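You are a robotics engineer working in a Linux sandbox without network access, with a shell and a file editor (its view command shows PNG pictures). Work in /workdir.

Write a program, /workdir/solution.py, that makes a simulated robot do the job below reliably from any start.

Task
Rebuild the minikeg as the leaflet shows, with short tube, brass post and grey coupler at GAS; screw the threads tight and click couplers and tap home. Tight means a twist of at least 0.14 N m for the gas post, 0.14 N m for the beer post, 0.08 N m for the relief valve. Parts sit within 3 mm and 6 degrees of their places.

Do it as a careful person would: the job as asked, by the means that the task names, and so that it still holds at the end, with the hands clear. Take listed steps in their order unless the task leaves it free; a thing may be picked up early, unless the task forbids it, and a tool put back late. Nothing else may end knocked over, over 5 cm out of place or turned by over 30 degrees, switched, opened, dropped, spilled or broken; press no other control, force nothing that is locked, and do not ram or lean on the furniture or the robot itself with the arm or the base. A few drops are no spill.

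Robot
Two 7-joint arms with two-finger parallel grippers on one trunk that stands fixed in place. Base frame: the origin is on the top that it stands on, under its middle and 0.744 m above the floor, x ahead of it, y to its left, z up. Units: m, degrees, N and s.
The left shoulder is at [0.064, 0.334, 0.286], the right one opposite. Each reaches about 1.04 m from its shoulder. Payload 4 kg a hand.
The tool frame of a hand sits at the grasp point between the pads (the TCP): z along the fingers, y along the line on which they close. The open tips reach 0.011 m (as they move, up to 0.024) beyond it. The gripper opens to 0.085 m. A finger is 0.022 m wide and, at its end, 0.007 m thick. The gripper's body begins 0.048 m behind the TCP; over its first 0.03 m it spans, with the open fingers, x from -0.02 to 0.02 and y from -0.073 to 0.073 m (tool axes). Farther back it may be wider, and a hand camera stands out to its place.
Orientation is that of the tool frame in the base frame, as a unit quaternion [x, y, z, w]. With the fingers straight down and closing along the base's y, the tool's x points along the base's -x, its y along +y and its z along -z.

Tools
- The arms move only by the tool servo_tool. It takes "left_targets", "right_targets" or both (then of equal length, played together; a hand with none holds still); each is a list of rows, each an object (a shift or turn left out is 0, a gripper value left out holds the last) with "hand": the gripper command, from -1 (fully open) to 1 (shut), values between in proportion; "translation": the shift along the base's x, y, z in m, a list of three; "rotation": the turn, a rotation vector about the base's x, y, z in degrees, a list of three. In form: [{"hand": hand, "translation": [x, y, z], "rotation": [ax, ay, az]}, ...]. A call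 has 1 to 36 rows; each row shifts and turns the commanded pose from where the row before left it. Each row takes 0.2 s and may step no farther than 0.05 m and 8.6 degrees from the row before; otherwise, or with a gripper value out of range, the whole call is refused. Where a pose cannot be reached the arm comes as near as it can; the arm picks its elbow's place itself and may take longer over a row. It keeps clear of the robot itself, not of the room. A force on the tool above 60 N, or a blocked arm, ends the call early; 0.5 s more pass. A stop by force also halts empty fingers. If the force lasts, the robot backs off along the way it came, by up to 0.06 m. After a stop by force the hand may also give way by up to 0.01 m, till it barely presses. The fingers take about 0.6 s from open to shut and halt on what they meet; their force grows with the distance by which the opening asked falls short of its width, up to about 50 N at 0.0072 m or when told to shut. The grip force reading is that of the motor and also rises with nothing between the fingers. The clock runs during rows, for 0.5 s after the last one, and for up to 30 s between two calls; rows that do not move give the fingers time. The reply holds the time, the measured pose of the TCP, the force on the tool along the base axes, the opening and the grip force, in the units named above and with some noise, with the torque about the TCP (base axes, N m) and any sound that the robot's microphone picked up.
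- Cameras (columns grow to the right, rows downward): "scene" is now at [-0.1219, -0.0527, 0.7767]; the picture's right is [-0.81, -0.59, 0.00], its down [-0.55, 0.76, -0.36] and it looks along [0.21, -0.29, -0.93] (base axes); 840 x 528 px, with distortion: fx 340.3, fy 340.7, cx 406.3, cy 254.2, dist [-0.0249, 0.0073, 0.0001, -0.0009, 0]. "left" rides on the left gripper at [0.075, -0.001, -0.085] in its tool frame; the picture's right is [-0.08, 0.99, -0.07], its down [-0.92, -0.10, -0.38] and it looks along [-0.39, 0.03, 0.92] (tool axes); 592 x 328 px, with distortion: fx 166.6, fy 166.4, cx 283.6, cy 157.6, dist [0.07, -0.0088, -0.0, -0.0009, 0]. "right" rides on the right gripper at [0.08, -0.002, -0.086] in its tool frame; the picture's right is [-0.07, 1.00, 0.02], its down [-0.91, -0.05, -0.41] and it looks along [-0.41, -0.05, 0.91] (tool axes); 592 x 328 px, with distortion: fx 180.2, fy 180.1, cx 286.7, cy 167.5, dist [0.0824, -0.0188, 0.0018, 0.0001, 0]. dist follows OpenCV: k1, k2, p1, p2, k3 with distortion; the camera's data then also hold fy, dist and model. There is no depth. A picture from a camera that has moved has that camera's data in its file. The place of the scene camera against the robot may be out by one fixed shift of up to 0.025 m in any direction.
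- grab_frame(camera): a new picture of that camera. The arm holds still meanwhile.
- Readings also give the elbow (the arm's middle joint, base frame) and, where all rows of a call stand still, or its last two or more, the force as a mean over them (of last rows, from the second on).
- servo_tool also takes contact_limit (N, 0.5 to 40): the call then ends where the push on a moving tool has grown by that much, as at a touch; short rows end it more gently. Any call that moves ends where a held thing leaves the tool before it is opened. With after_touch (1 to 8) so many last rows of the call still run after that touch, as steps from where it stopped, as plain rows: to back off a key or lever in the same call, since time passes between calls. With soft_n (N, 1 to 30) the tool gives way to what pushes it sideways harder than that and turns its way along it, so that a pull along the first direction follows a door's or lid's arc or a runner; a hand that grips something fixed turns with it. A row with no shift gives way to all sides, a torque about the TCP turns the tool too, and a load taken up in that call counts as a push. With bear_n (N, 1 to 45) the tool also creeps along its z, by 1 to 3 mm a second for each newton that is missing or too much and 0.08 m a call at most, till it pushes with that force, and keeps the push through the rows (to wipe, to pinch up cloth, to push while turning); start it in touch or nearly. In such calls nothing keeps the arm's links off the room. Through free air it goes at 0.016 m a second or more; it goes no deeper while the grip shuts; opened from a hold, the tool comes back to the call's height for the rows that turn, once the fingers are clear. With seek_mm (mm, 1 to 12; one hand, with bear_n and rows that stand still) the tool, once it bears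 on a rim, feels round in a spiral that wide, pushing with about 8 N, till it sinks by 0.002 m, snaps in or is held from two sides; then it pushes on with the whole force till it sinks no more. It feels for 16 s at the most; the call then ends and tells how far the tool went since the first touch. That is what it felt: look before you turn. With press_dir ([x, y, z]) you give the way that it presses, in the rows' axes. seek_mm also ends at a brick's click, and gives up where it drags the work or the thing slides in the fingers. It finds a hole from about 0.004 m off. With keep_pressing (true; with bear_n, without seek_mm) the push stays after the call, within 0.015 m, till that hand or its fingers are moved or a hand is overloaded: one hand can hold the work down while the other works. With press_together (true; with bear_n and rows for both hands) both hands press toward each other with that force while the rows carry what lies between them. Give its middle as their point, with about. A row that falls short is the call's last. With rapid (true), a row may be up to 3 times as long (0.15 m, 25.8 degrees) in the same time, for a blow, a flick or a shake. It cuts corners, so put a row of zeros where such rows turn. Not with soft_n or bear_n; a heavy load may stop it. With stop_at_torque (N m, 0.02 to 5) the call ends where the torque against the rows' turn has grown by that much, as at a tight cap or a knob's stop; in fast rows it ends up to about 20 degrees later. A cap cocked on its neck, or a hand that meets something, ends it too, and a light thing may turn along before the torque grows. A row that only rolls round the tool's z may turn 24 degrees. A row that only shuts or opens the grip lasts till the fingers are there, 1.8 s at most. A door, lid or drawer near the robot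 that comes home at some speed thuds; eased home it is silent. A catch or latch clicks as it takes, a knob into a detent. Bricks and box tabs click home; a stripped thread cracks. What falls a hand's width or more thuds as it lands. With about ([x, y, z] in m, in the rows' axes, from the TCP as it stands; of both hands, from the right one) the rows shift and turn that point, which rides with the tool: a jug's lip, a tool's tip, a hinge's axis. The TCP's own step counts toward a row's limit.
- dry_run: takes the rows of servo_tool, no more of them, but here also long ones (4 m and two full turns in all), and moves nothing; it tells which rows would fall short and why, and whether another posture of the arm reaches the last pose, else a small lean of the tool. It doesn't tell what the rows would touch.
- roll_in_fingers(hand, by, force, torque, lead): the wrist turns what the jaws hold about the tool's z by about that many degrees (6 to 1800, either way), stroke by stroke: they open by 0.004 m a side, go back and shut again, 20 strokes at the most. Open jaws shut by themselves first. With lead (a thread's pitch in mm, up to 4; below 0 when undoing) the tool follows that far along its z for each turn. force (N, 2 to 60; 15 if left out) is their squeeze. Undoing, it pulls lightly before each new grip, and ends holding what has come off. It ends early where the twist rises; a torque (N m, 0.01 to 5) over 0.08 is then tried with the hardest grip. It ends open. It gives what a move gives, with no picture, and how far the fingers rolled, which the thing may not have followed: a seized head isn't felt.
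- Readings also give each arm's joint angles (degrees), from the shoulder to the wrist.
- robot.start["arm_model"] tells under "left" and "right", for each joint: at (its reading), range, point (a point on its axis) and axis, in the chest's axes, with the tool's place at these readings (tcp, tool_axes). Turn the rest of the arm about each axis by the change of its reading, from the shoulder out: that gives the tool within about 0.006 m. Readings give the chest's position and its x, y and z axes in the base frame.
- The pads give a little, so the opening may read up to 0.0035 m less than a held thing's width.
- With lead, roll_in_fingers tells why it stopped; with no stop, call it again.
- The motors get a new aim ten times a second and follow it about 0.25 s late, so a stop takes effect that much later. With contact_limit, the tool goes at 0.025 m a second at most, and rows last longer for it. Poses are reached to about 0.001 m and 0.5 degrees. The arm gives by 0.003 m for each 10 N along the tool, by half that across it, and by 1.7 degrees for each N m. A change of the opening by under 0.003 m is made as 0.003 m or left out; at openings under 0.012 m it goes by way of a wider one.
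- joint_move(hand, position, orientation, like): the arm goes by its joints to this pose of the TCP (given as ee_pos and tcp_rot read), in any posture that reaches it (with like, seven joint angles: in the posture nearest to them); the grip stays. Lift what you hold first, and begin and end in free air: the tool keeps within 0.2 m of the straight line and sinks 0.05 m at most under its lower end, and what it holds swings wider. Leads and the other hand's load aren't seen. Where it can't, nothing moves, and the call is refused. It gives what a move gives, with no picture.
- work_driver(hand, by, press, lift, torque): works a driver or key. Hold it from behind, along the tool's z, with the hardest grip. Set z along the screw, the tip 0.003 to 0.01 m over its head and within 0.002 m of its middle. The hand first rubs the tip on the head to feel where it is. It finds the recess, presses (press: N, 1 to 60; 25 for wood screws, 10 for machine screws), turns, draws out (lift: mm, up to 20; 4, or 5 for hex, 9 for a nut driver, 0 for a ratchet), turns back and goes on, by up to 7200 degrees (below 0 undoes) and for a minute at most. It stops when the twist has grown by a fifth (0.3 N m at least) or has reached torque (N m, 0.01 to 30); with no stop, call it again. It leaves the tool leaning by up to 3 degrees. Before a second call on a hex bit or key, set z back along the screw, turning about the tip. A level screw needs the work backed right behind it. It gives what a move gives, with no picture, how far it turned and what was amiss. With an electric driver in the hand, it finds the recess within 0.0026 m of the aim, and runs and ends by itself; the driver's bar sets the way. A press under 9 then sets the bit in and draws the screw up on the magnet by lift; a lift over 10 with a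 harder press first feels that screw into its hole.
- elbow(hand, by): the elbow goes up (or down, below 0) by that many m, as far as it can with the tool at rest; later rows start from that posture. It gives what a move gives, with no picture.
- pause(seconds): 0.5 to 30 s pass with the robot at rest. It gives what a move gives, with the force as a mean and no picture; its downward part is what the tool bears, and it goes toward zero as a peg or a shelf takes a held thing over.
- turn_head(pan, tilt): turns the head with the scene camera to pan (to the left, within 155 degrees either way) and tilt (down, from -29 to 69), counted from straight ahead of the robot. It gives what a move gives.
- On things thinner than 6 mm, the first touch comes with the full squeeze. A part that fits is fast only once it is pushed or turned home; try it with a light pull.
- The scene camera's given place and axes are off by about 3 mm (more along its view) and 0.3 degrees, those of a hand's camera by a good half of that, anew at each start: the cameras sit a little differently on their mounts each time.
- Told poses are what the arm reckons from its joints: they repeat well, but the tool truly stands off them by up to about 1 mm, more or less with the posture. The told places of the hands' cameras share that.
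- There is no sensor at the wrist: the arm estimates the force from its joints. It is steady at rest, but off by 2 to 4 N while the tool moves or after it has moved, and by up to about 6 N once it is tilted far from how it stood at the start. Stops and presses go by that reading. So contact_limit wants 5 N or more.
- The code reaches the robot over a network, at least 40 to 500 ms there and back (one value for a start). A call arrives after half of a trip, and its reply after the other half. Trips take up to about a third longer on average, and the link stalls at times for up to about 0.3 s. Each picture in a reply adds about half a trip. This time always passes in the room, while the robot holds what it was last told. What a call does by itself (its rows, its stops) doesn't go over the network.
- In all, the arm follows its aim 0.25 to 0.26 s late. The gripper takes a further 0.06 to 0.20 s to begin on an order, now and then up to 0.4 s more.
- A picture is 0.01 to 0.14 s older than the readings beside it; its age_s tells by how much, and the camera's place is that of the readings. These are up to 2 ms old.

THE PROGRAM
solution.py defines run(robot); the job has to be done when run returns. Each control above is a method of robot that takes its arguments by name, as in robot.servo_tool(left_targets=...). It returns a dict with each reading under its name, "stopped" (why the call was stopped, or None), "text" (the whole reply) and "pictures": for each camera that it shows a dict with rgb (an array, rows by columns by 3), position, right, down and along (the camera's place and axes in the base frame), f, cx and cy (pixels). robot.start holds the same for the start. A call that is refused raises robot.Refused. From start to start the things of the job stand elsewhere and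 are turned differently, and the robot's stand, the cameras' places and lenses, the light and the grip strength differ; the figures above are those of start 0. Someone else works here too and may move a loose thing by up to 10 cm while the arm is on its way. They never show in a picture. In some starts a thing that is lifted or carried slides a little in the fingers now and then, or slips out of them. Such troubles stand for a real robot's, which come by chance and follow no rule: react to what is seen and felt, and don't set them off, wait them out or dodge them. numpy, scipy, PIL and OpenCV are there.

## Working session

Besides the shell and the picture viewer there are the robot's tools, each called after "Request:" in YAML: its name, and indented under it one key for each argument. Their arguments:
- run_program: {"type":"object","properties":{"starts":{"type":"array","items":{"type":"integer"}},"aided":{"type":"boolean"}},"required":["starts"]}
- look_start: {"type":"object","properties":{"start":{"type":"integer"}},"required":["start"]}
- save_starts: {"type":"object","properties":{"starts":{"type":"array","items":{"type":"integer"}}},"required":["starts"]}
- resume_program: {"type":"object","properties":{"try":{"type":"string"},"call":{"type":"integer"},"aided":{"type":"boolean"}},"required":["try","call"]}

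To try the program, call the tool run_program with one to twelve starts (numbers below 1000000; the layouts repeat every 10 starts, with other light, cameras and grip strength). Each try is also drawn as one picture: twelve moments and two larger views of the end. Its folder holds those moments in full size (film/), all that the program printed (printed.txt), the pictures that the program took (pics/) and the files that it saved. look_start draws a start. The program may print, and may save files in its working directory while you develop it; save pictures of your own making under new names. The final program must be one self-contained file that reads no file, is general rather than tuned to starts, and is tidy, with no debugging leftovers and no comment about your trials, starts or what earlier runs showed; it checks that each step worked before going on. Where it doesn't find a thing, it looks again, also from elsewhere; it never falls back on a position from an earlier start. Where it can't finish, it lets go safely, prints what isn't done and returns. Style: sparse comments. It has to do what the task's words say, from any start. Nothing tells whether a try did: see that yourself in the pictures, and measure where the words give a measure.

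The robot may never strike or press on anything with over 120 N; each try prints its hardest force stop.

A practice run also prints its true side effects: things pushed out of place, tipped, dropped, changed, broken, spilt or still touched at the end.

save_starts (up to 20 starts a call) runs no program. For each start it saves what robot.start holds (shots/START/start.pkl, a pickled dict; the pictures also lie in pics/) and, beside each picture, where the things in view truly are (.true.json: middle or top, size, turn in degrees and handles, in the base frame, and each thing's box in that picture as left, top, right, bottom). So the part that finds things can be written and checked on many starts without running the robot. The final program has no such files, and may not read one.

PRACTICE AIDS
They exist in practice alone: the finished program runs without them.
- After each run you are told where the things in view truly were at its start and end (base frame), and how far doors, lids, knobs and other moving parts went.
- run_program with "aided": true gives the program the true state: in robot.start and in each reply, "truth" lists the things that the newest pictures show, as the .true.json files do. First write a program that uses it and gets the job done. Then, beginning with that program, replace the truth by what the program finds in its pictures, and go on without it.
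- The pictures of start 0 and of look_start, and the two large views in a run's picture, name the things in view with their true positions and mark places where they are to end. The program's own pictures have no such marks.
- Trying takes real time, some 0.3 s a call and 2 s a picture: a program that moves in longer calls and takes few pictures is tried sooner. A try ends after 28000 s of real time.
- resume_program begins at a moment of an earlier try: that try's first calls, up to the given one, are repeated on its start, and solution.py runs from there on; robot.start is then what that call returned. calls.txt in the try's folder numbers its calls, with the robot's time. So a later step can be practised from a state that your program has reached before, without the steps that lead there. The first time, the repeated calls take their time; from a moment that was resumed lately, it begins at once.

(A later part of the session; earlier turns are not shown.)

```bash
cd /workdir && cat src/50_scene.py src/60_survey.py
```

```text
# ---------------------------------------------------------------- what is known of the room

@dataclass(eq=False)
class Part:
    """A part of the kit: its pose, how deep it stands in a hole, and how well the pictures bear it out."""
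    kind: str
    T: np.ndarray
    buried: float = 0.0
    share: float = 0.0
    evidence: float = 0.0
    yellow: float = 0.0

    @cached_property
    def solids(self):
        return SHAPES[self.kind] + [Solid([(-1, 17), (self.buried / MM, 17)], 'hole', weight=0)] * bool(self.buried)

    @property
    def middle(self):
        return apply(self.T, [0, 0, LENGTH[self.kind] / 2])

    @property
    def spine(self):
        return apply(self.T, np.outer(np.linspace(0.1, 0.9, 5), LENGTH[self.kind] * UP))

    @property
    def foot(self):
        """Height of the lowest point."""
        return min(apply(self.T, s.corners)[:, 2].min() for s in SHAPES[self.kind] if s.paint != 'hole')

    def obstacles(self, margin=0.0):
        found = []
        for solid in SHAPES[self.kind]:
            if solid.paint != 'hole':
                axis = solid.normals[-1]
                along = (solid.corners - solid.middle) @ axis
                radius = np.linalg.norm(solid.corners - solid.middle - along[:, None] * axis, axis=1).max()
                ends = [solid.middle + s * axis for s in (along.min() - margin, along.max() + margin)]
                found.append(rod(*apply(self.T, ends), radius + margin))
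        return found


@dataclass(frozen=True)
class Seat:
    """Where a part goes. The heights are those of its foot in the keg's frame (mm): clear of what it
    goes over, on the rim if it misses, resting loose in the seat, and home."""
    kind: str
    port: str
    clear: float
    rim: float
    rests: float
    home: float
    turn: float = 0.0

    def at(self, scene, height):
        return scene.keg @ pose(PORTS[self.port] + height * MM * UP) @ spin('z', self.turn)


STEPS = [Seat('relief valve', 'lid', 153.4, 153.4, 150.4, 145.5),
         Seat('short tube', 'GAS', 153.4, 153.4, 112, 112), Seat('long tube', 'BEER', 153.4, 153.4, 29, 29),
         Seat('poppet', 'GAS', 156, 156, 148.7, 148.7), Seat('poppet', 'BEER', 156, 156, 148.7, 148.7),
         Seat('gas post', 'GAS', 190, 153.4, 149, 144), Seat('beer post', 'BEER', 190, 153.4, 149, 144),
         Seat('gas coupler', 'GAS', 192, 192, 178, 173.6, 90), Seat('beer coupler', 'BEER', 192, 192, 178, 173.6),
         Seat('tap', 'BEER', 215.6, 215.6, 205, 200.6, -90)]


class Scene:
    def __init__(self):
        self.table_z = 0.0
        self.table = self.leaflet = self.keg = None
        self.blocks, self.loose, self.fitted, self.unknown = [], [], [], []

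    def inside_table(self, points):
        """How far the points lie inside the table's edges."""
        return (TABLE / 2 - np.abs(apply(inverse(self.table), points)[..., :2])).min(-1)

    def below(self, seat):
        """The parts already fitted at a seat's port."""
        return [part for part in self.fitted if flat_distance(part.middle, seat.at(self, 0)[:3, 3]) < 0.02]

    def keg_solids(self):
        return KEG + [solid.moved(inverse(self.keg) @ part.T) for part in self.fitted for solid in SHAPES[part.kind]]

    def furniture(self):
        found = list(self.blocks)
        if self.leaflet is not None:
            found += [Obstacle(self.leaflet @ pose([-0.077, 0, 0.132]) @ spin('y', -30), np.array([0.01, 0.22, 0.162])),
                      Obstacle(self.leaflet @ pose([-0.15, 0, 0.1]), np.array([0.05, 0.222, 0.1]))]
        if self.keg is not None:
            found += [column(self.keg[:3, 3], KEG_RADIUS, 0.14), column(self.keg[:3, 3], 0.05, 0.15)]
        return found

    def obstacles(self, skip=()):
        found = self.furniture() + self.unknown
        if self.leaflet is not None:
            back = np.sign(self.table[:3, 0] @ -self.leaflet[:3, 0])
            found.append(Obstacle(self.table @ pose([back * (TABLE[0] / 2 + 0.48), 0, 0]), np.array([0.5, 2, 2])))
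        for part in self.loose + self.fitted:
            if part not in skip:
                found += part.obstacles(1.5 * MM)
        return found


SWEEP_RANGE = 0.38


def sight_angle(picture, tool):
    """Degrees between the tool's z and the middle of the free part of a hand camera's picture."""
    along = tool[:3, :3].T @ picture['along']
    upper_edge = np.degrees(np.arctan2(-along[0], along[2]) - np.arctan(picture['cy'] / picture['f']))
    return max((upper_edge + 33) / 2, 10)


class Eyes:
    """Takes pictures, and moves a hand to where its camera sees a point."""

    def __init__(self, link, arms, planner):
        self.link, self.arms, self.planner, self.scene = link, arms, planner, planner.scene
        start = link.robot.start['pictures']
        self.mount = {arm: apply(inverse(arm.tool), start[arm.name]['position']) for arm in arms}
        self.sight = {arm: sight_angle(start[arm.name], arm.tool) for arm in arms}
        self.frame = {arm: View(start[arm.name], arm.tool) for arm in arms}
        for arm in arms:
            self.frame[arm].mask(finger_boxes(arm.tool, arm.opening), 0)

    def picture(self, camera):
        return self.link.call('grab_frame', camera=camera)['pictures'][camera]

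    def from_head(self, pan):
        self.link.call('turn_head', pan=pan, tilt=66)
        view = View(self.picture('scene'))
        view.mask(MAST[:3] + [o for arm in self.arms for o in arm.limbs()], 0)
        return view

    def from_hand(self, arm, level):
        """A picture of things at that height."""
        view = View(self.picture(arm.name), arm.tool)
        view.T = arm.tool @ arm.camera_fix @ inverse(arm.tool) @ view.T
        robot = finger_boxes(arm.tool, arm.opening) + arm.limbs()[:2] + self.planner.other(arm).limbs() + MAST[:3]
        view.mask(robot + self.scene.furniture(), level)
        view.arm = arm
        return view

    def park(self, arm):
        if np.linalg.norm(arm.tool[:3, 3] - arm.rest) > 0.02:
            ways = self.planner.approaches(arm, [from_above(arm.rest, a) for a in range(0, 360, 30)], arm.opening, 0, arm.load)
            if not any(self.planner.travel(arm, way.hover) for way in ways[:4]):
                raise Trouble(f'no way to rest the {arm.name} arm')

    def go(self, ways):
        """Takes the first of the ways to whose hover a path leads."""
        for way in ways[:4]:
            self.park(self.planner.other(way.arm))
            if self.planner.travel(way.arm, way.hover):
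                return way
        raise Trouble('no clear path')

    def viewpoints(self, arm, point, distance, slant, unlike=()):
        """Ways to poses from which a hand camera sees a point, slant degrees off the vertical."""
        sight = spin('y', -self.sight[arm])[:3, 2]
        goals = []
        for direction in range(0, 360, 30):
            T = from_above([0, 0, 0], direction) @ spin('y', min(self.sight[arm] - slant, 0))
            eye = point - distance * T[:3, :3] @ sight
            blocked = any(o.hides(eye, point[None])[0] for o in self.scene.furniture() + MAST[:3] if o.distance(point) > 0.003)
            if not blocked and all(degrees_between(eye - point, view.eye - point) > 22 for view in unlike):
                goals.append(pose(eye - T[:3, :3] @ self.mount[arm]) @ T)
        return self.planner.approaches(arm, goals, arm.opening, 0, arm.load)

    def look(self, point, distance, slant, arms=None, unlike=()):
        """A picture of a point from about that distance, unlike the views given."""
        point = np.asarray(point, float)
        for farther, angle in ((0, slant), (0.035, slant), (0.035, 15), (0.08, 25), (0.08, 40), (0.15, 25), (0.15, 45), (0.25, 45)):
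            ways = [w for arm in arms or self.arms for w in self.viewpoints(arm, point, distance + farther, angle, unlike)]
            with suppress(Trouble):
                way = self.go(sorted(ways, key=lambda w: w.cost + 0.7 * flat_distance(w.arm.tool[:3, 3], point)))
                return self.from_hand(way.arm, point[2])
        raise Trouble('no viewpoint in reach')

    def sweep(self, centre, radius, views=(), least=5):
        """Pictures that, with those given, show the table round a place twice over."""
        scene, views = self.scene, list(views)
        fixtures = scene.furniture() + MAST[:3] + [column(arm.base, 0.05, 0.33) for arm in self.arms]
        points = disc(radius, 0.03) + [*centre[:2], scene.table_z + 0.01]
        points = points[(scene.inside_table(points) > 0.01) & np.all([o.distance(points) > 0.012 for o in fixtures], 0)]
        stations = [from_above(spot + [*centre[:2], scene.table_z + 0.19], a) for spot in disc(radius + 0.1, 0.1) for a in range(0, 360, 60)]
        options = []
        for arm in self.arms:
            for way in self.planner.approaches(arm, stations, arm.opening, 0, arm.load):
                seen = self.frame[arm].shows(apply(self.frame[arm].tool @ inverse(way.goal), points), SWEEP_RANGE)
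                for fixture in fixtures:
                    seen[seen] = ~fixture.hides(apply(way.goal, self.mount[arm]), points[seen])
                options.append((way, seen))
        times = sum((view.shows(points, SWEEP_RANGE) for view in views), np.zeros(len(points)))
        while True:
            wanted = np.maximum(2 - times, 0) ** 2
            options = [(way, seen) for way, seen in options if wanted @ seen >= least]
            if not options:
                return views
            options.sort(key=lambda option: wanted @ option[1] / (1.5 + option[0].cost + self.effort(option[0])))
            way, seen = options.pop()
            try:
                self.go([way])
                views.append(self.from_hand(way.arm, scene.table_z))
                times += np.maximum(views[-1].shows(points, SWEEP_RANGE), 0.5 * seen)
            except Trouble:
                options = [option for option in options if option[0].arm is not way.arm or np.abs(option[0].hover - way.hover)[:4].max() > 0.5]

    def effort(self, way):
        """Roughly, the radians that the arms have to turn for a way."""
        other = self.planner.other(way.arm)
        return np.abs(way.hover - way.arm.joints).max() + 3 * np.linalg.norm(other.tool[:3, 3] - other.rest)


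# ---------------------------------------------------------------- looking round

BUSY, ASTRAY = 1.15, 0.15


@dataclass(eq=False)
class Site:
    """Where a part may be: within a radius of a spot, or in a hole that deep; and how likely that is."""
    spot: np.ndarray
    radius: float
    promise: float
    depth: float = 0.0

    @property
    def wide(self):
        return self.radius > 0.05

    def obstacle(self, kinds):
        if self.wide:
            return column(self.spot, self.radius, 0.05)
        height = max(LENGTH[part.kind] - part.buried for part, _ in stances([*kinds, 'poppet'], self.spot, self.depth))
        return column(self.spot, 0.045, height)


class Survey:
    """Finds the keg, the furniture and the parts, and finds them again when they have moved."""

    def __init__(self, eyes):
        self.eyes, self.arms, self.planner, self.scene = eyes, eyes.arms, eyes.planner, eyes.scene
        self.leads, self.sweeps_left = [], 2

    def room(self):
        eyes, scene = self.eyes, self.scene
        behind = Obstacle(pose([-0.7, 0, 0]), np.array([0.5, 2, 2]))
        scene.unknown = [behind, column([0, 0, 0], 2, 0.26)]
        for arm in self.arms:
            eyes.park(arm)
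        overviews = [eyes.from_head(pan) for pan in (-50, 50, 0)]
        sightings = [find_keg(view, KEG, np.array([0.3, 0, 0]), (0.5, 0.9), 0.015) for view in overviews]
        share, rough = max(sightings, key=lambda sighting: sighting[0])
        for spot in np.array([[0.3, -0.3, 0], [0.3, 0, 0], [0.3, 0.3, 0], [0.3, -0.6, 0], [0.3, 0.6, 0]]):
            if share < 0.42:
                share, rough = find_keg(eyes.look(spot + KEG_TOP * UP, 0.3, 15), KEG, spot, (0.35, 0.35), 0.01)
        if share < 0.42:
            raise Impasse('the keg is not in sight')
        scene.keg = raised(rough, -rough[2, 3])
        scene.unknown = [behind] + [Obstacle(pose(scene.keg[:3, 3]) @ spin('z', turn) @ pose([1.2, 0, 0]), np.array([1, 2, 0.28]))
                                    for turn in range(0, 360, 90)]
        views = self.calibrate()
        for view, (share, T) in zip(overviews, sightings):
            view.T = pose((scene.keg - (T if share > 0.42 else rough))[:3, 3]) @ view.T
        for view in views + overviews:
            view.mask(scene.furniture(), scene.table_z)
        for _ in range(4):
            scene.table = find_table(views + overviews, scene, [arm.base for arm in self.arms])
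            share, leaflet = find_leaflet(views + overviews, scene)
            if share > 0.45:
                break
            views.append(eyes.look(scene.keg[:3, 3], 0.45, 25, unlike=views[-2:]))
        else:
            raise Impasse('the leaflet is not in sight')
        scene.leaflet = leaflet
        scene.unknown = [column([0, 0, scene.table_z], 2, 0.135)]
        views = eyes.sweep(scene.keg[:3, 3], 0.53, views, 12)
        scene.blocks = find_blocks(views, scene)
        self.leads = self.holes() + self.busy_sites(views, Site(scene.keg[:3, 3], 0.55, 0))
        self.search()

    def calibrate(self):
        """Fits the keg's pose and the true places of the hands' cameras to views from all round and to a touch."""
        scene, views, poses = self.scene, [], []
        for arm in self.arms:
            taken = []
            for slant in (15, 15, 35, 35):
                try:
                    taken.append(self.eyes.look(scene.keg[:3, 3] + 0.16 * UP, 0.18, slant, [arm], taken))
                except Trouble:
                    continue
                share, T = find_keg(taken[-1], KEG, scene.keg[:3, 3], (0.16, 0.16), 0.01)
                if share > 0.4:
                    views.append(taken[-1])
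                    poses.append(T)
        if len(views) < 3:
            raise Trouble('the hands do not see the keg')
        scene.keg = min(poses, key=lambda T: sum(np.abs(T - other).sum() for other in poses)).copy()
        scene.keg[:3, 3] = np.median([T[:3, 3] for T in poses], axis=0)

        def keg(x):
            return pose(x[:3]) @ scene.keg @ spin('z', x[3])

        def fix(x, arm):
            return pose(*x[4:].reshape(2, 2, 3)[self.arms.index(arm)])

        def adjust(height_spread):
            sights = [(v, KEG_PORTS, lambda x, v=v: v.tool @ inverse(v.tool @ fix(x, v.arm)) @ keg(x)) for v in views]
            return refine(sights, [0.005, 0.005, height_spread, 1] + [0.003] * 12, (6, 5, 4, 3, 2, 1.5, 1.2, 1.2))
        scene.keg = keg(adjust(0.01))
        scene.keg[2, 3] = self.touch_boss() - BOSS_TOP * MM
        x = adjust(0.1 * MM)
        scene.keg, scene.table_z = keg(x), keg(x)[2, 3]
        for view in views:
            view.arm.camera_fix = fix(x, view.arm)
            view.T = view.tool @ view.arm.camera_fix @ inverse(view.tool) @ view.T
        return views

    def touch_boss(self):
        """Height of the keg's bosses, felt with shut fingers."""
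        tops = [apply(self.scene.keg, PORTS[name] + BOSS_TOP * MM * UP) for name in ('GAS', 'BEER')]
        goals = [from_above(top + (tip_reach(0) + 7 * MM) * UP, a) for top in tops for a in range(0, 360, 30)]
        ways = [way for arm in self.arms for way in self.planner.approaches(arm, goals, arm.opening, 0.025)]
        way = self.eyes.go(sorted(ways, key=lambda way: way.cost + self.eyes.effort(way)))
        arm = way.arm
        arm.set_opening(0)
        arm.settle(way.goal)
        touched = arm.lower(15 * MM)
        height = arm.tool[2, 3] - tip_reach(0)
        arm.slide(raised(way.goal, 0.03))
        arm.set_opening(WIDE)
        if not touched:
            raise Trouble('the keg is not where it was seen')
        return height

    def needed(self):
        """The kinds of parts that must be lying about."""
        accounted = self.scene.fitted + [arm.load for arm in self.arms if arm.load]
        return Counter(seat.kind for seat in STEPS) - Counter(thing.kind for thing in accounted)

    def missing(self):
        return list((self.needed() - Counter(part.kind for part in self.scene.loose)).elements())

    def note(self, part):
        """Adds a loose part; of too many alike, the least certain is dropped. Of two posts, the yellower is the brass one."""
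        loose = self.scene.loose
        loose.append(part)
        kinds = POSTS if part.kind in POSTS else [part.kind]
        alike = sorted((other for other in loose if other.kind in kinds), key=lambda other: -other.evidence)
        if len(alike) > sum(self.needed()[kind] for kind in kinds):
            loose.remove(alike.pop())
        if len(alike) == len(kinds) == 2:
            for other, kind in zip(sorted(alike, key=lambda other: -other.yellow), POSTS):
                loose[loose.index(other)] = replace(other, kind=kind)

    def holes(self):
        return [Site(apply(block.T, [x, 0, block.half[2]]), 0.005, 2 if block.half[2] > 0.015 else 0.2, 2 * block.half[2] - 4 * MM)
                for block in self.scene.blocks if block.half[1] > block.half[2] for x in (-0.062, 0, 0.062)]

    def busy_sites(self, views, area):
        """The spots in an area that look as if a part lay there, and a few that might."""
        scene = self.scene
        for view in views:
            view.mask(scene.furniture(), scene.table_z)
        known = [o for part in scene.loose for o in part.obstacles(6 * MM)]
        spots = busy_spots(views, scene, scene.blocks + [arm.plate for arm in self.arms] + known)
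        sites = [Site(spot, 0.028, min(score, BUSY)) for score, spot in spots if flat_distance(spot, area.spot) < area.radius]
        return sites[:min(sum(site.promise == BUSY for site in sites), len(self.missing())) + 3]

    def lose(self, spot):
        """Notes that a part has gone astray near a spot."""
        self.leads.append(Site(np.array([*spot[:2], self.scene.table_z]), ASTRAY, BUSY - 0.02))

    def search(self):
        """Follows the leads, the likeliest first and the whole table last, till all parts are accounted for."""
        scene = self.scene
        site = Site(scene.table[:3, 3], 0.8, 0)
        self.leads += [site] * (self.sweeps_left > 0)
        try:
            while self.leads and self.missing():
                scene.unknown = [lead.obstacle(self.missing()) for lead in self.leads if lead.promise or len(self.leads) == 1]
                site = max(self.leads, key=lambda lead: lead.promise - 0.01 * flat_distance(lead.spot, site.spot))
                self.leads.remove(site)
                with suppress(Trouble):
                    self.follow(site)
        finally:
            self.leads, scene.unknown = [], []

    def follow(self, site):
        scene = self.scene
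        if site.wide:
            views = self.eyes.sweep(site.spot, site.radius, least=5 if site.promise else 10)
            self.sweeps_left -= not site.promise
            self.review(views)
            self.leads += self.busy_sites(views, site)
        elif all(o.distance(site.spot + 0.012 * UP) > 0.01 for part in scene.loose for o in part.obstacles()):
            part = self.examine(site, self.missing() + [part.kind for part in scene.loose if not part.buried and site.promise <= BUSY])
            if part:
                self.note(part)
            elif site.promise >= BUSY and not site.depth:
                self.lose(site.spot)

    def examine(self, site, kinds):
        """The part, of one of these kinds, that close-ups show at a site."""
        options, views = stances(sorted(set(kinds)), site.spot, site.depth), []
        aim = site.spot + (0.03 if site.depth else 0.015) * UP
        known = [o for part in self.scene.loose for o in part.obstacles(2 * MM)]
        solid = known + self.scene.furniture() * (not site.depth)
        for slant in (15, 35, 35, 15) if options else ():
            views.append(self.eyes.look(aim, 0.145, slant, unlike=views))
            views[-1].mask(known, self.scene.table_z)
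            if len(views) > 1:
                guesses = [g for g in recognise(views, options, site.radius) if all(o.distance(g.spine).min() > 0 for o in solid)]
                share = guesses and min(guesses[0].share, support(views[-1:], guesses[0].solids, guesses[0].T)[0] + 0.1)
                if not share or share < GONE:
                    break
                if share > FOUND and guesses[0].evidence > 35 and (len(views) == 4 or not in_doubt(guesses)):
                    return guesses[0]
        return None

    def review(self, views):
        """Forgets the loose parts that the views show to be gone."""
        for part in list(self.scene.loose):
            near = [view for view in views if view.shows(part.middle[None], 0.25)[0]]
            if near:
                T = best_shift(near, part.solids, part.T, disc(3 * MM, MM))[1]
                share, length = support(near, part.solids, T)
                if share < GONE and length > 60:
                    self.doubt(part)

    def doubt(self, part):
        """Has a part looked for afresh, beginning where it was thought to be."""
        if part in self.scene.loose:
            self.scene.loose.remove(part)
        hole = [site for site in self.holes() if part.buried and flat_distance(site.spot, part.middle) < 0.01]
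        self.leads.append(replace(hole[0], promise=2) if hole else Site(np.array([*part.middle[:2], self.scene.table_z]), 0.02, 2))

    def confirm(self, arm, part):
        """Corrects a loose part's pose by a picture from the hand that is about to take it."""
        view = self.eyes.from_hand(arm, part.middle[2])
        self.review([view])
        if part not in self.scene.loose:
            raise Trouble(f'the {part.kind} is no longer where it was')
        part.T = polish([view], replace(part, T=best_shift([view], part.solids, part.T, disc(3 * MM, 0.6 * MM))[1]), MM, 0.1 * MM).T

    def sight_keg(self, view):
        """The keg's pose as a picture shows it."""
        solids = self.scene.keg_solids()
        T = fit_level([view], solids, self.scene.keg, [MM, MM, 0.01 * MM, 0.3], (3, 2, 1.5, 1.2))
        return T

    def sight_load(self, arm, view):
        """The pose in the hand of what it holds, as a picture shows it."""
        load, pinch = arm.load, pose([0, 0, tip_reach(arm.opening) - 5 * MM])

        def held(x):
            return pinch @ pose([x[0], 0, x[1]]) @ spin('y', x[2]) @ inverse(pinch) @ load.T @ spin('z', x[3])
        x = refine([(view, SHAPES[load.kind], lambda x: view.tool @ held(x))], [0.7 * MM, 0.7 * MM, 2, 3])
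        return held(x)
```

```bash
cd /workdir && cat src/70_handling.py src/20_parts.py src/55_match.py
```

```text
# ---------------------------------------------------------------- taking hold of parts

# Where a part is gripped: height along its axis, width there, and how far the fingertips may reach past that point (mm).
STANDING_GRIP = {'relief valve': (18, 20, 6), 'short tube': (43.3, 16, 4), 'long tube': (126.3, 16, 4), 'poppet': (31, 5.8, 8),
                 'gas post': (15, 26, 9), 'beer post': (15, 26, 9), 'gas coupler': (24, 28.8, 10), 'beer coupler': (24, 28.8, 10),
                 'tap': (28, 19.8, 8)}
LYING_GRIP = {'relief valve': (18, 20, 7), 'short tube': (27, 8.6, 5), 'long tube': (105, 8.6, 5), 'poppet': (21, 12, 4),
              'gas post': (16, 30, 7), 'beer post': (16, 30, 7), 'gas coupler': (14, 33, 6), 'beer coupler': (25, 28.8, 8),
              'tap': (56, 13, 5)}
SLIM, SPOUTED = ('short tube', 'long tube', 'poppet', 'tap'), ('gas coupler', 'tap')
TWISTS = {'relief valve': 0.12, 'gas post': 0.2, 'beer post': 0.2}
PAD_HALF, SLACK, HOVER = 11 * MM, 14 * MM, 0.07


@dataclass
class Grip:
    """A way to hold a part: the part's pose in the tool's frame, its width between the pads, and the opening to come in with."""
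    kind: str
    T: np.ndarray
    width: float
    opening: float
    cost: float

    @property
    def slant(self):
        """Degrees between the hand and the part's axis; zero from straight above its top."""
        return degrees_between(self.T[:3, 2], -UP)

    def free_length(self):
        """How far the part's foot stands out below the fingertips."""
        return apply(inverse(self.T), [[x, 0, tip_reach(self.width)] for x in (-PAD_HALF, PAD_HALF)])[:, 2].min()

    def can_stand(self):
        """Whether the hand can stand the part on the table."""
        balls = hand_balls(self.opening)
        return self.kind not in ('long tube', 'tap') and (apply(inverse(self.T), balls[:, :3])[:, 2] - balls[:, 3]).min() > 2 * MM


def make_grips(part, options, slack):
    """Grips from a band on the part, the direction of the hand's x, its lean and its cant, leaving out those too near the table."""
    found, floor = [], part.foot + part.buried
    for height, width, past, direction, lean, cant, cost in options:
        tool = from_above(apply(part.T, [0, 0, height * MM]), direction) @ spin('x', cant) @ spin('y', lean)
        dip = np.abs(tool[2, :2]) @ [PAD_HALF, (width * MM + slack) / 2 + 7 * MM]
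        past = min(past * MM, (tool[2, 3] - floor - 1.5 * MM - dip) / -tool[2, 2])
        if past > 1.4 * MM:
            held = inverse(tool @ pose([0, 0, past - tip_reach(width * MM)])) @ part.T
            found.append(Grip(part.kind, held, width * MM, width * MM + slack, cost + np.clip(1 - past / (4 * MM), 0, 1)))
    return found


def grips(part, slack, cants=(0,)):
    """The ways to grip a resting part across its axis."""
    kind, axis = part.kind, part.T[:3, 2]
    if abs(axis[2]) < 0.7:
        leans = (0, 10, -10, 20, -20, 30, -30, 40, -40)
        return make_grips(part, [(*LYING_GRIP[kind], heading(axis) + turn, lean, cant, abs(cant) / 20)
                                 for turn in (0, 180) for lean in leans for cant in cants], slack)
    band, leans = STANDING_GRIP[kind], (0, 15, -15, 30, -30, 45, 60)
    if axis[2] < 0:
        band, leans = (min(band[0], LENGTH[kind] / MM - 15), 8.6 if 'tube' in kind else band[1], 2), (60, 70)
    turns = (0, 180) if kind in SPOUTED else range(30, 390, 60 if kind in POSTS else 30)
    return make_grips(part, [(*band, heading(part.T[:3, 0]) + turn, lean, 0, abs(lean) / 40) for turn in turns for lean in leans], slack)


def awkward_grips(part):
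    """Grips for a part that lies hemmed in: with the hand canted, or from end to end."""
    if abs(part.T[2, 2]) > 0.7:
        return []
    length = LENGTH[part.kind] / MM
    ends = [(length / 2, length, 7, heading(part.T[:3, 2]) + turn, lean, 0, 3) for turn in (90, 270) for lean in range(-40, 41, 10)]
    return grips(part, SLACK / 2, (10, -10, 20, -20)) + make_grips(part, ends * (part.kind not in SLIM), SLACK / 2)


def laid_down(grip):
    """The part's orientation once the hand has tipped it on to its side."""
    axis = grip.T[:3, 2]
    lean = (np.degrees(np.arctan2(axis[2], axis[0])) + 90) % 180 - 90
    return from_above([0, 0, 0], 0) @ spin('y', lean) @ grip.T


@dataclass
class Move:
    """A way to pick a part up, and the poses in which it may be set down; none if it goes to the keg."""
    way: Approach
    grip: Grip
    places: list = None


class Tactics:
    """Chooses the arm, the grip and, where needed, a place on the table to change the grip."""

    def __init__(self, planner):
        self.planner, self.arms, self.scene = planner, planner.arms, planner.scene

    def pickups(self, part, options):
        moves = []
        for opening in {grip.opening for grip in options}:
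            alike = [grip for grip in options if grip.opening == opening]
            for arm in self.arms:
                ways = self.planner.approaches(arm, [part.T @ inverse(g.T) for g in alike], opening, HOVER, skip=[part])
                moves += [Move(way, alike[way.index]) for way in ways]
        return sorted(moves, key=lambda move: move.way.cost + move.grip.cost)

    def setdowns(self, arm, grip, places, skip=()):
        return self.planner.approaches(arm, [T @ inverse(grip.T) for T in places], grip.opening, HOVER, grip, skip)

    def stroke(self, arm, posture, opening, seat):
        """Degrees, in whole flats of a hexagon, by which the hand is free to roll clockwise from a posture."""
        postures = posture + np.outer(np.radians(np.arange(0, 131, 10)), np.eye(7)[6]) * np.sign(arm.axes[6] @ arm.tool_axes[:, 2])
        gaps = np.minimum(*self.planner.clearance(arm, postures, opening, None, self.scene.below(seat)))
        free = (gaps > 0) & (np.abs(postures[:, 6]) < arm.high[6] - 0.1)
        return max(np.cumprod(free).sum() - 2, 0) // 6 * 60

    def fittings(self, arm, grip, seat):
        """Ways to bring a held part to its seat."""
        if grip.slant > (95 if grip.kind in SLIM else 1) or abs(grip.T[1, 2]) > 0.3:
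            return []
        lowest = max(seat.home, seat.rim + 1.5 - grip.free_length() / MM) if grip.kind in SLIM else seat.home
        turns = [0] if grip.kind in SPOUTED and grip.slant < 1 else range(0, 360, 15)
        goals = [seat.at(self.scene, lowest) @ spin('z', turn) @ inverse(grip.T) for turn in turns]
        ways = []
        for headroom in (30, 12):
            ways = ways or self.planner.approaches(arm, goals, grip.opening, (seat.clear + headroom - lowest) * MM, grip, self.scene.below(seat))
        if grip.kind in TWISTS:
            strokes = [self.stroke(arm, way.posture, grip.opening, seat) for way in ways]
            ways = [replace(way, cost=way.cost + 240 / stroke) for way, stroke in zip(ways, strokes) if stroke]
        return sorted(ways, key=lambda way: way.cost)

    def spots(self, part, count=8):
        """Clear places on the table, the roomiest first."""
        points = apply(self.scene.table, disc(0.7, 0.025))
        points = points[(self.scene.inside_table(points) > 0.08) & (points[:, 0] > 0.1)]
        points[:, 2] = self.scene.table_z
        things = self.scene.obstacles([part]) + MAST + [column(arm.base, 0.2, 0.3) for arm in self.arms]
        room = np.min([o.distance(points + 0.02 * UP) for o in things] + [self.scene.inside_table(points) - 0.03], axis=0)
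        reach = np.array([flat_distance(points, arm.base) for arm in self.arms])
        worth = np.minimum(room, 0.1) - 0.15 * np.abs(reach - 0.45).mean(0) - 0.03 * flat_distance(points, part.middle)
        roomy = room > LENGTH[part.kind] / 2 + 0.02
        chosen = []
        for point in points[roomy][np.argsort(-worth[roomy])]:
            if len(chosen) < count and all(flat_distance(point, other) > 0.09 for other in chosen):
                chosen.append(point)
        return chosen

    def choose(self, part, seat):
        """The best next move for a part; awkward grips come last."""
        for options in (grips(part, SLACK), grips(part, SLACK / 2), awkward_grips(part)):
            moves = self.pickups(part, options)
            move = moves and (self.to_seat(moves, seat) or self.to_stand(part, moves, seat) or self.to_lie(part, moves, seat))
            if move:
                return move
        return None

    def to_seat(self, moves, seat):
        rated = []
        for move in sorted(moves, key=lambda move: move.way.cost + move.grip.cost + 9 * (move.grip.slant > 1)):
            ways = self.fittings(move.way.arm, move.grip, seat) if sum(m.way.arm is move.way.arm for _, m in rated) < 2 else []
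            if ways:
                rated.append((move.way.cost + move.grip.cost + 9 * (move.grip.slant > 1) + ways[0].cost, move))
        return min(rated, key=lambda option: option[0], default=(0, None))[1]

    def reachable(self, part, places, takers):
        """Those of the places from which one of the arms can take the part with its grip."""
        good = {way.index for arm, grip in takers for way in self.setdowns(arm, grip, places, [part])}
        return [places[i] for i in sorted(good)]

    def to_stand(self, part, moves, seat):
        """A move that stands the part where a hand can take it straight to its seat."""
        moves = [move for move in moves if move.grip.can_stand()]
        if not moves:
            return None
        upright = [grip for grip in grips(Part(part.kind, np.eye(4)), SLACK) if grip.slant < 1]
        takers = [(arm, grip) for arm in self.arms for grip in upright[::len(upright) // 2] if self.fittings(arm, grip, seat)]
        places = self.reachable(part, [pose(spot) @ spin('z', turn) for spot in self.spots(part) for turn in range(0, 360, 30)], takers)
        return next((replace(move, places=places) for move in moves if self.setdowns(move.way.arm, move.grip, places, [part])), None)

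    def to_lie(self, part, moves, seat):
        """A move that lays the part where a hand can take it with a better grip."""
        spots = self.spots(part)
        for move in moves[:12]:
            lying = Part(part.kind, part.T if abs(part.T[2, 2]) < 0.7 else laid_down(move.grip))
            lying = Part(part.kind, pose([*-lying.middle[:2], -lying.foot]) @ lying.T)
            places = [pose(spot) @ spin('z', turn) @ lying.T for spot in spots for turn in range(0, 360, 30)]
            places = [places[way.index] for way in self.setdowns(move.way.arm, move.grip, places, [part])]
            takers = [(arm, grip) for arm in self.arms for grip in grips(lying, SLACK)
                      if places and (grip.can_stand() or self.fittings(arm, grip, seat))]
            places = self.reachable(part, places, takers)
            if places:
                return replace(move, places=places)
        return None


# ---------------------------------------------------------------- the kit (sizes in mm, origin at a part's foot)

def post(paint):
    return [Solid([(0, 13), (26, 13)], paint, sides=6), Solid([(26, 12.7), (29, 12.6), (29.6, 11.2)], paint, weight=0.5),
            Solid([(29.6, 7.6), (46.7, 7.6), (48, 6.3)], paint), hole(0, 9.8), hole(48, 4.1)]


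def coupler(paint):
    return [Solid([(0, 14.4), (38.6, 14.4), (42, 11.9)], paint), Solid([(3, 16.5), (10.2, 16.5)], paint), hole(0, 10.2)]


def tube(length):
    return [Solid([(length - 1.3, 8), (length, 8)]), Solid([(0, 4.3), (length - 1.3, 4.3)]), hole(length, 3.5)]


def pipe(start, end, radius, **more):
    """A steel pipe between two points (x, z)."""
    out, up = np.subtract(end, start)
    place = pose([start[0] * MM, 0, start[1] * MM]) @ spin('y', np.degrees(np.arctan2(out, up)))
    return Solid([(0, radius), (np.hypot(out, up), radius)], place=place, **more)


SHAPES = {
    'relief valve': [Solid([(8.8, 10), (26, 10), (27, 9)], 'red'), Solid([(0, 4.3), (8.8, 4.3)], 'brass', weight=1.5),
                     Solid([(27, 2.2), (29, 2.2)], 'pin', weight=0.5)],
    'short tube': tube(44),
    'long tube': tube(127),
    'poppet': [Solid([(7.5, 5.9), (20, 6.1)]), Solid([(20, 2.9), (39.5, 2.9), (41, 1.8)]), Solid([(0, 2.8), (7.5, 2.8)], weight=0.5)],
    'gas post': post('brass'),
    'beer post': post('steel'),
    'gas coupler': coupler('grey') + [pipe((14.3, 30), (35.5, 30), 3.6, weight=1.5)],
    'beer coupler': coupler('black') + [hole(42, 5.5)],
    'tap': [Solid([(15, 9.9), (38.7, 9.9), (41, 7.5)]), Solid([(41, 4), (69.4, 7), (73, 5.5)], 'blue'),
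            Solid([(0, 5), (15, 5)], weight=0.3), pipe((9.8, 30.3), (39.7, 30.3), 3.5), pipe((39.7, 30.3), (46, 21), 3.5, weight=0.5)],
}

POSTS = ('gas post', 'beer post')
LENGTH = {kind: max(s.corners[:, 2].max() for s in solids if s.paint != 'hole') for kind, solids in SHAPES.items()}

# How a part can rest: its tilt, its roll about its own axis, and the turn after which it looks the same.
RESTS = {
    'relief valve': [(90, 0, 360), (0, 0, 0), (180, 0, 0)],
    'short tube': [(0, 0, 0), (84.6, 0, 360), (180, 0, 0)],
    'long tube': [(88.2, 0, 360), (0, 0, 0)],
    'poppet': [(0, 0, 0), (90, 0, 360)],
    'gas post': [(90, 0, 360), (0, 0, 60), (180, 0, 60)],
    'beer post': [(90, 0, 360), (0, 0, 60), (180, 0, 60)],
    'gas coupler': [(93.5, 73, 360), (93.5, -73, 360), (0, 0, 360), (180, 0, 360)],
    'beer coupler': [(93.9, 0, 360), (0, 0, 0), (180, 0, 0)],
    'tap': [(90, 82, 360), (90, -82, 360), (0, 0, 360)],
}


def resting(kind, tilt, roll):
    """Pose of a part that rests on z = 0 with its middle over the origin."""
    T = spin('y', tilt) @ spin('z', roll) @ pose([0, 0, -LENGTH[kind] / 2])
    return raised(T, -min(apply(T, s.corners)[:, 2].min() for s in SHAPES[kind] if s.paint != 'hole'))


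# How deep a part may stand in a block's hole.
SINKS = {'relief valve': 8.8 * MM, 'short tube': 42 * MM, 'long tube': 125 * MM, 'poppet': 7.5 * MM, 'tap': 15 * MM}

PORTS = {'GAS': np.array([-58, 0, 0]) * MM, 'BEER': np.array([58, 0, 0]) * MM, 'lid': np.array([0, -32, 0]) * MM}


def port(name, paint):
    place = pose(PORTS[name])
    return [Solid([(141.4, 16), (142.2, 16)], paint, place=place),
            Solid([(142.2, 9.15), (152.3, 9.15), (153.4, 8)], place=place, weight=0.3), hole(152, 5.3, place=place)]


KEG_RADIUS, KEG_TOP, BOSS_TOP = 96 * MM, 142 * MM, 153.4
KEG_PORTS = port('GAS', 'red') + port('BEER', 'blue')
KEG_BODY = [Solid([(9, 94.5), (123, 94.5), (141.2, 83)], sides=48, weight=0.3), Solid([(0, 96), (9, 96)], 'black', 48, weight=0.3)]
KEG_LID = [Solid([(141.2, 1), (142, 1)], stretch=(32, 56), weight=0.3), hole(152, 5, place=pose(PORTS['lid']))]
KEG = KEG_BODY + KEG_PORTS + KEG_LID

TABLE = np.array([0.75, 1.4])
LEAFLET = [box([-1, -210, 0], [0, 210, 305], place=spin('y', -30)), box([-193, -210, 0], [-2, 210, 1])]
BLOCKS = np.array([[190, 60, 40], [190, 60, 20], [190, 20, 60], [190, 40, 60]]) * MM


# ---------------------------------------------------------------- telling parts from pictures

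# For each paint, a mix of the logarithms of red, green and blue, and how much it at least exceeds that of the surroundings.
PAINTS = {'red': ([1, -1, 0], 0.4), 'blue': ([-1, 0, 1], 0.4), 'brass': ([0, 1, -1], 0.22), 'steel': ([0, -1, 1], -0.22),
          'black': ([-1 / 3] * 3, 0.3), 'grey': ([1 / 3] * 3, -0.3)}
FOUND, GONE = 0.34, 0.22


def tint(views, part, paint):
    """Logarithm of the colour of the part's solids of that paint, against that of the surroundings."""
    points = part.middle + disc(0.06, 0.01)
    around = np.vstack([sample(view.rgb, view.project(points[view.shows(points)])) for view in views] + [[110, 110, 110]])
    return np.log((colour(views, part.solids, part.T, paint) + 5) / (np.median(around, axis=0) + 5))


def paint_margin(views, part, paint):
    """By how much the part's solids of that paint look the part; below zero if they do not."""
    mix, least = PAINTS[paint]
    return tint(views, part, paint) @ mix - least


def polish(views, part, shift=2 * MM, rise=0.5 * MM):
    """The part with its pose fitted to the edges, and with the evidence for it."""
    about = pose(part.middle)
    start = inverse(about) @ part.T

    def place(x):
        return about @ pose(x[:3]) @ spin('z', x[3]) @ start
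    T = place(refine([(view, part.solids, place) for view in views], [shift, shift, rise, 6], (3, 2, 1.5, 1.2)))
    share, length = support(views, part.solids, T)
    paints = {solid.paint for solid in part.solids} & set(PAINTS)
    off_colour = sum(np.clip(0.075 - paint_margin(views, replace(part, T=T), paint) / 2, 0, 0.15) for paint in paints)
    yellow = tint(views, replace(part, T=T), part.solids[0].paint) @ PAINTS['brass'][0]
    return replace(part, T=T, share=share, evidence=length * (share - off_colour - 0.25), yellow=yellow)


def stances(kinds, spot, depth=0.0):
    """The ways in which parts can rest on a spot, or stand in a hole that deep; each with the turn after which it looks the same."""
    if depth:
        sinks = {kind: min(SINKS[kind], depth) for kind in kinds if kind in SINKS}
        return [(Part(kind, pose(spot - sink * UP), sink), 360 * (kind == 'tap')) for kind, sink in sinks.items()]
    return [(Part(kind, pose(spot) @ resting(kind, tilt, roll)), period) for kind in kinds for tilt, roll, period in RESTS[kind]]


def turned_tries(views, part, yaws, shifts):
    """The part at each of these turns with its best shift, the highest vote first."""
    about = pose(part.middle)
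    tries = [best_shift(views, part.solids, about @ spin('z', yaw) @ inverse(about) @ part.T, shifts) for yaw in yaws]
    return [(vote, replace(part, T=T)) for vote, T in sorted(tries, key=lambda t: -t[0])]


def recognise(views, options, radius):
    """The likeliest poses, within a radius, of parts in the stances given."""
    pixel = 1 / max(view.scale(options[0][0].middle) for view in views)
    guesses = []
    for part, period in options:
        step = np.clip(np.degrees(8 * pixel / LENGTH[part.kind]), 4, 12)
        tries = turned_tries(views, part, np.arange(0, max(period, 1), step), disc(radius, 1.8 * pixel))
        unlike = [t for t in tries if np.linalg.norm(turn_between(t[1].T, tries[0][1].T)) > 0.6]
        for _, rough in tries[:2] + unlike[:1]:
            guesses += turned_tries(views, rough, step * np.linspace(-0.5, 0.5, 5 if period else 1), disc(3 * pixel, 0.7 * pixel))[:1]
    guesses.sort(key=lambda guess: -guess[0])
    return sorted((polish(views, part) for _, part in guesses[:10]), key=lambda part: -part.evidence)


def in_doubt(guesses):
    """Whether another kind of part, or one that points another way, explains the pictures almost as well."""
    best = guesses[0]
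    return any(other.evidence > 0.8 * best.evidence and (other.kind != best.kind or degrees_between(other.T[:3, 2], best.T[:3, 2]) > 30)
               for other in guesses)
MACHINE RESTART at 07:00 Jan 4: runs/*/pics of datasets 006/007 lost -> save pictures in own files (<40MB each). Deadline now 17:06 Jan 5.
Exp 010: tubes (flange grip, drop 5mm) and poppets (stem grip) went in fine; tube middles keg z 134 / 93, poppet middle 170 (foot ~149, touch force at 148.6). Replay on resume is NOT exact (valve was lost in replay).
Exp 011: posts touch at foot 149; roll_in_fingers has ~60 s limit -> stopped None means NOT tight, call again. state runs/011_start26/'state_beer post_in.pkl' call 425.
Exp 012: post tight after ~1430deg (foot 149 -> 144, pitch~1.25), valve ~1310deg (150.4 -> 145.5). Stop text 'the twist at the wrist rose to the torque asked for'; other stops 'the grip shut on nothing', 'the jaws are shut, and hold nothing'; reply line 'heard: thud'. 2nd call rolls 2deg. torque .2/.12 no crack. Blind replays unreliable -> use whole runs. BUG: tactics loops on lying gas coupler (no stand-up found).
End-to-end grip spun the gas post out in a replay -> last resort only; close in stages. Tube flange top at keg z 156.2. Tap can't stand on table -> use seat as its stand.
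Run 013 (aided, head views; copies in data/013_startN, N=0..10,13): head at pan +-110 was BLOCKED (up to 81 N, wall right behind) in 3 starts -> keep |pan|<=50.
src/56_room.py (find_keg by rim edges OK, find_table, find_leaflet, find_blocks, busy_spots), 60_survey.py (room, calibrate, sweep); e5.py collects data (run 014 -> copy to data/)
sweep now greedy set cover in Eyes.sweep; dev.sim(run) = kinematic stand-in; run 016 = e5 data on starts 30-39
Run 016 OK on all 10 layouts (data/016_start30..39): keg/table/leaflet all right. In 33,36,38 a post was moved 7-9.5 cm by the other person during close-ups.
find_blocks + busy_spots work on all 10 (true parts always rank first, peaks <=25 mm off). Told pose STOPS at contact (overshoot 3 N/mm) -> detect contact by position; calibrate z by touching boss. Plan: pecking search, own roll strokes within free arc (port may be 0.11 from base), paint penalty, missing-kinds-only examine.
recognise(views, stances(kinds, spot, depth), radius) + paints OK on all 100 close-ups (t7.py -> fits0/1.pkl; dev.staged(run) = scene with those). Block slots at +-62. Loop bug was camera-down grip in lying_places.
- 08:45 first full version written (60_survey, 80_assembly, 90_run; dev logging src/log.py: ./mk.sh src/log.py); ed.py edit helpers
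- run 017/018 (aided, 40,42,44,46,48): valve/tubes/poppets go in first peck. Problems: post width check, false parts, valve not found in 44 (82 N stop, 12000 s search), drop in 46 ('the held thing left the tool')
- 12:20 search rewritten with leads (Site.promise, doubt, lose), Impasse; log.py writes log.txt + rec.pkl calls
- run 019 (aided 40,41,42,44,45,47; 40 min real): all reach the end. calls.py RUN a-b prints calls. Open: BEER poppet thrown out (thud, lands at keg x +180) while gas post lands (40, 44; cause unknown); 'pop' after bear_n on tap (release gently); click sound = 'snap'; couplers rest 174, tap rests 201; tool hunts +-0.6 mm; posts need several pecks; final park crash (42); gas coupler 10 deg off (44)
```

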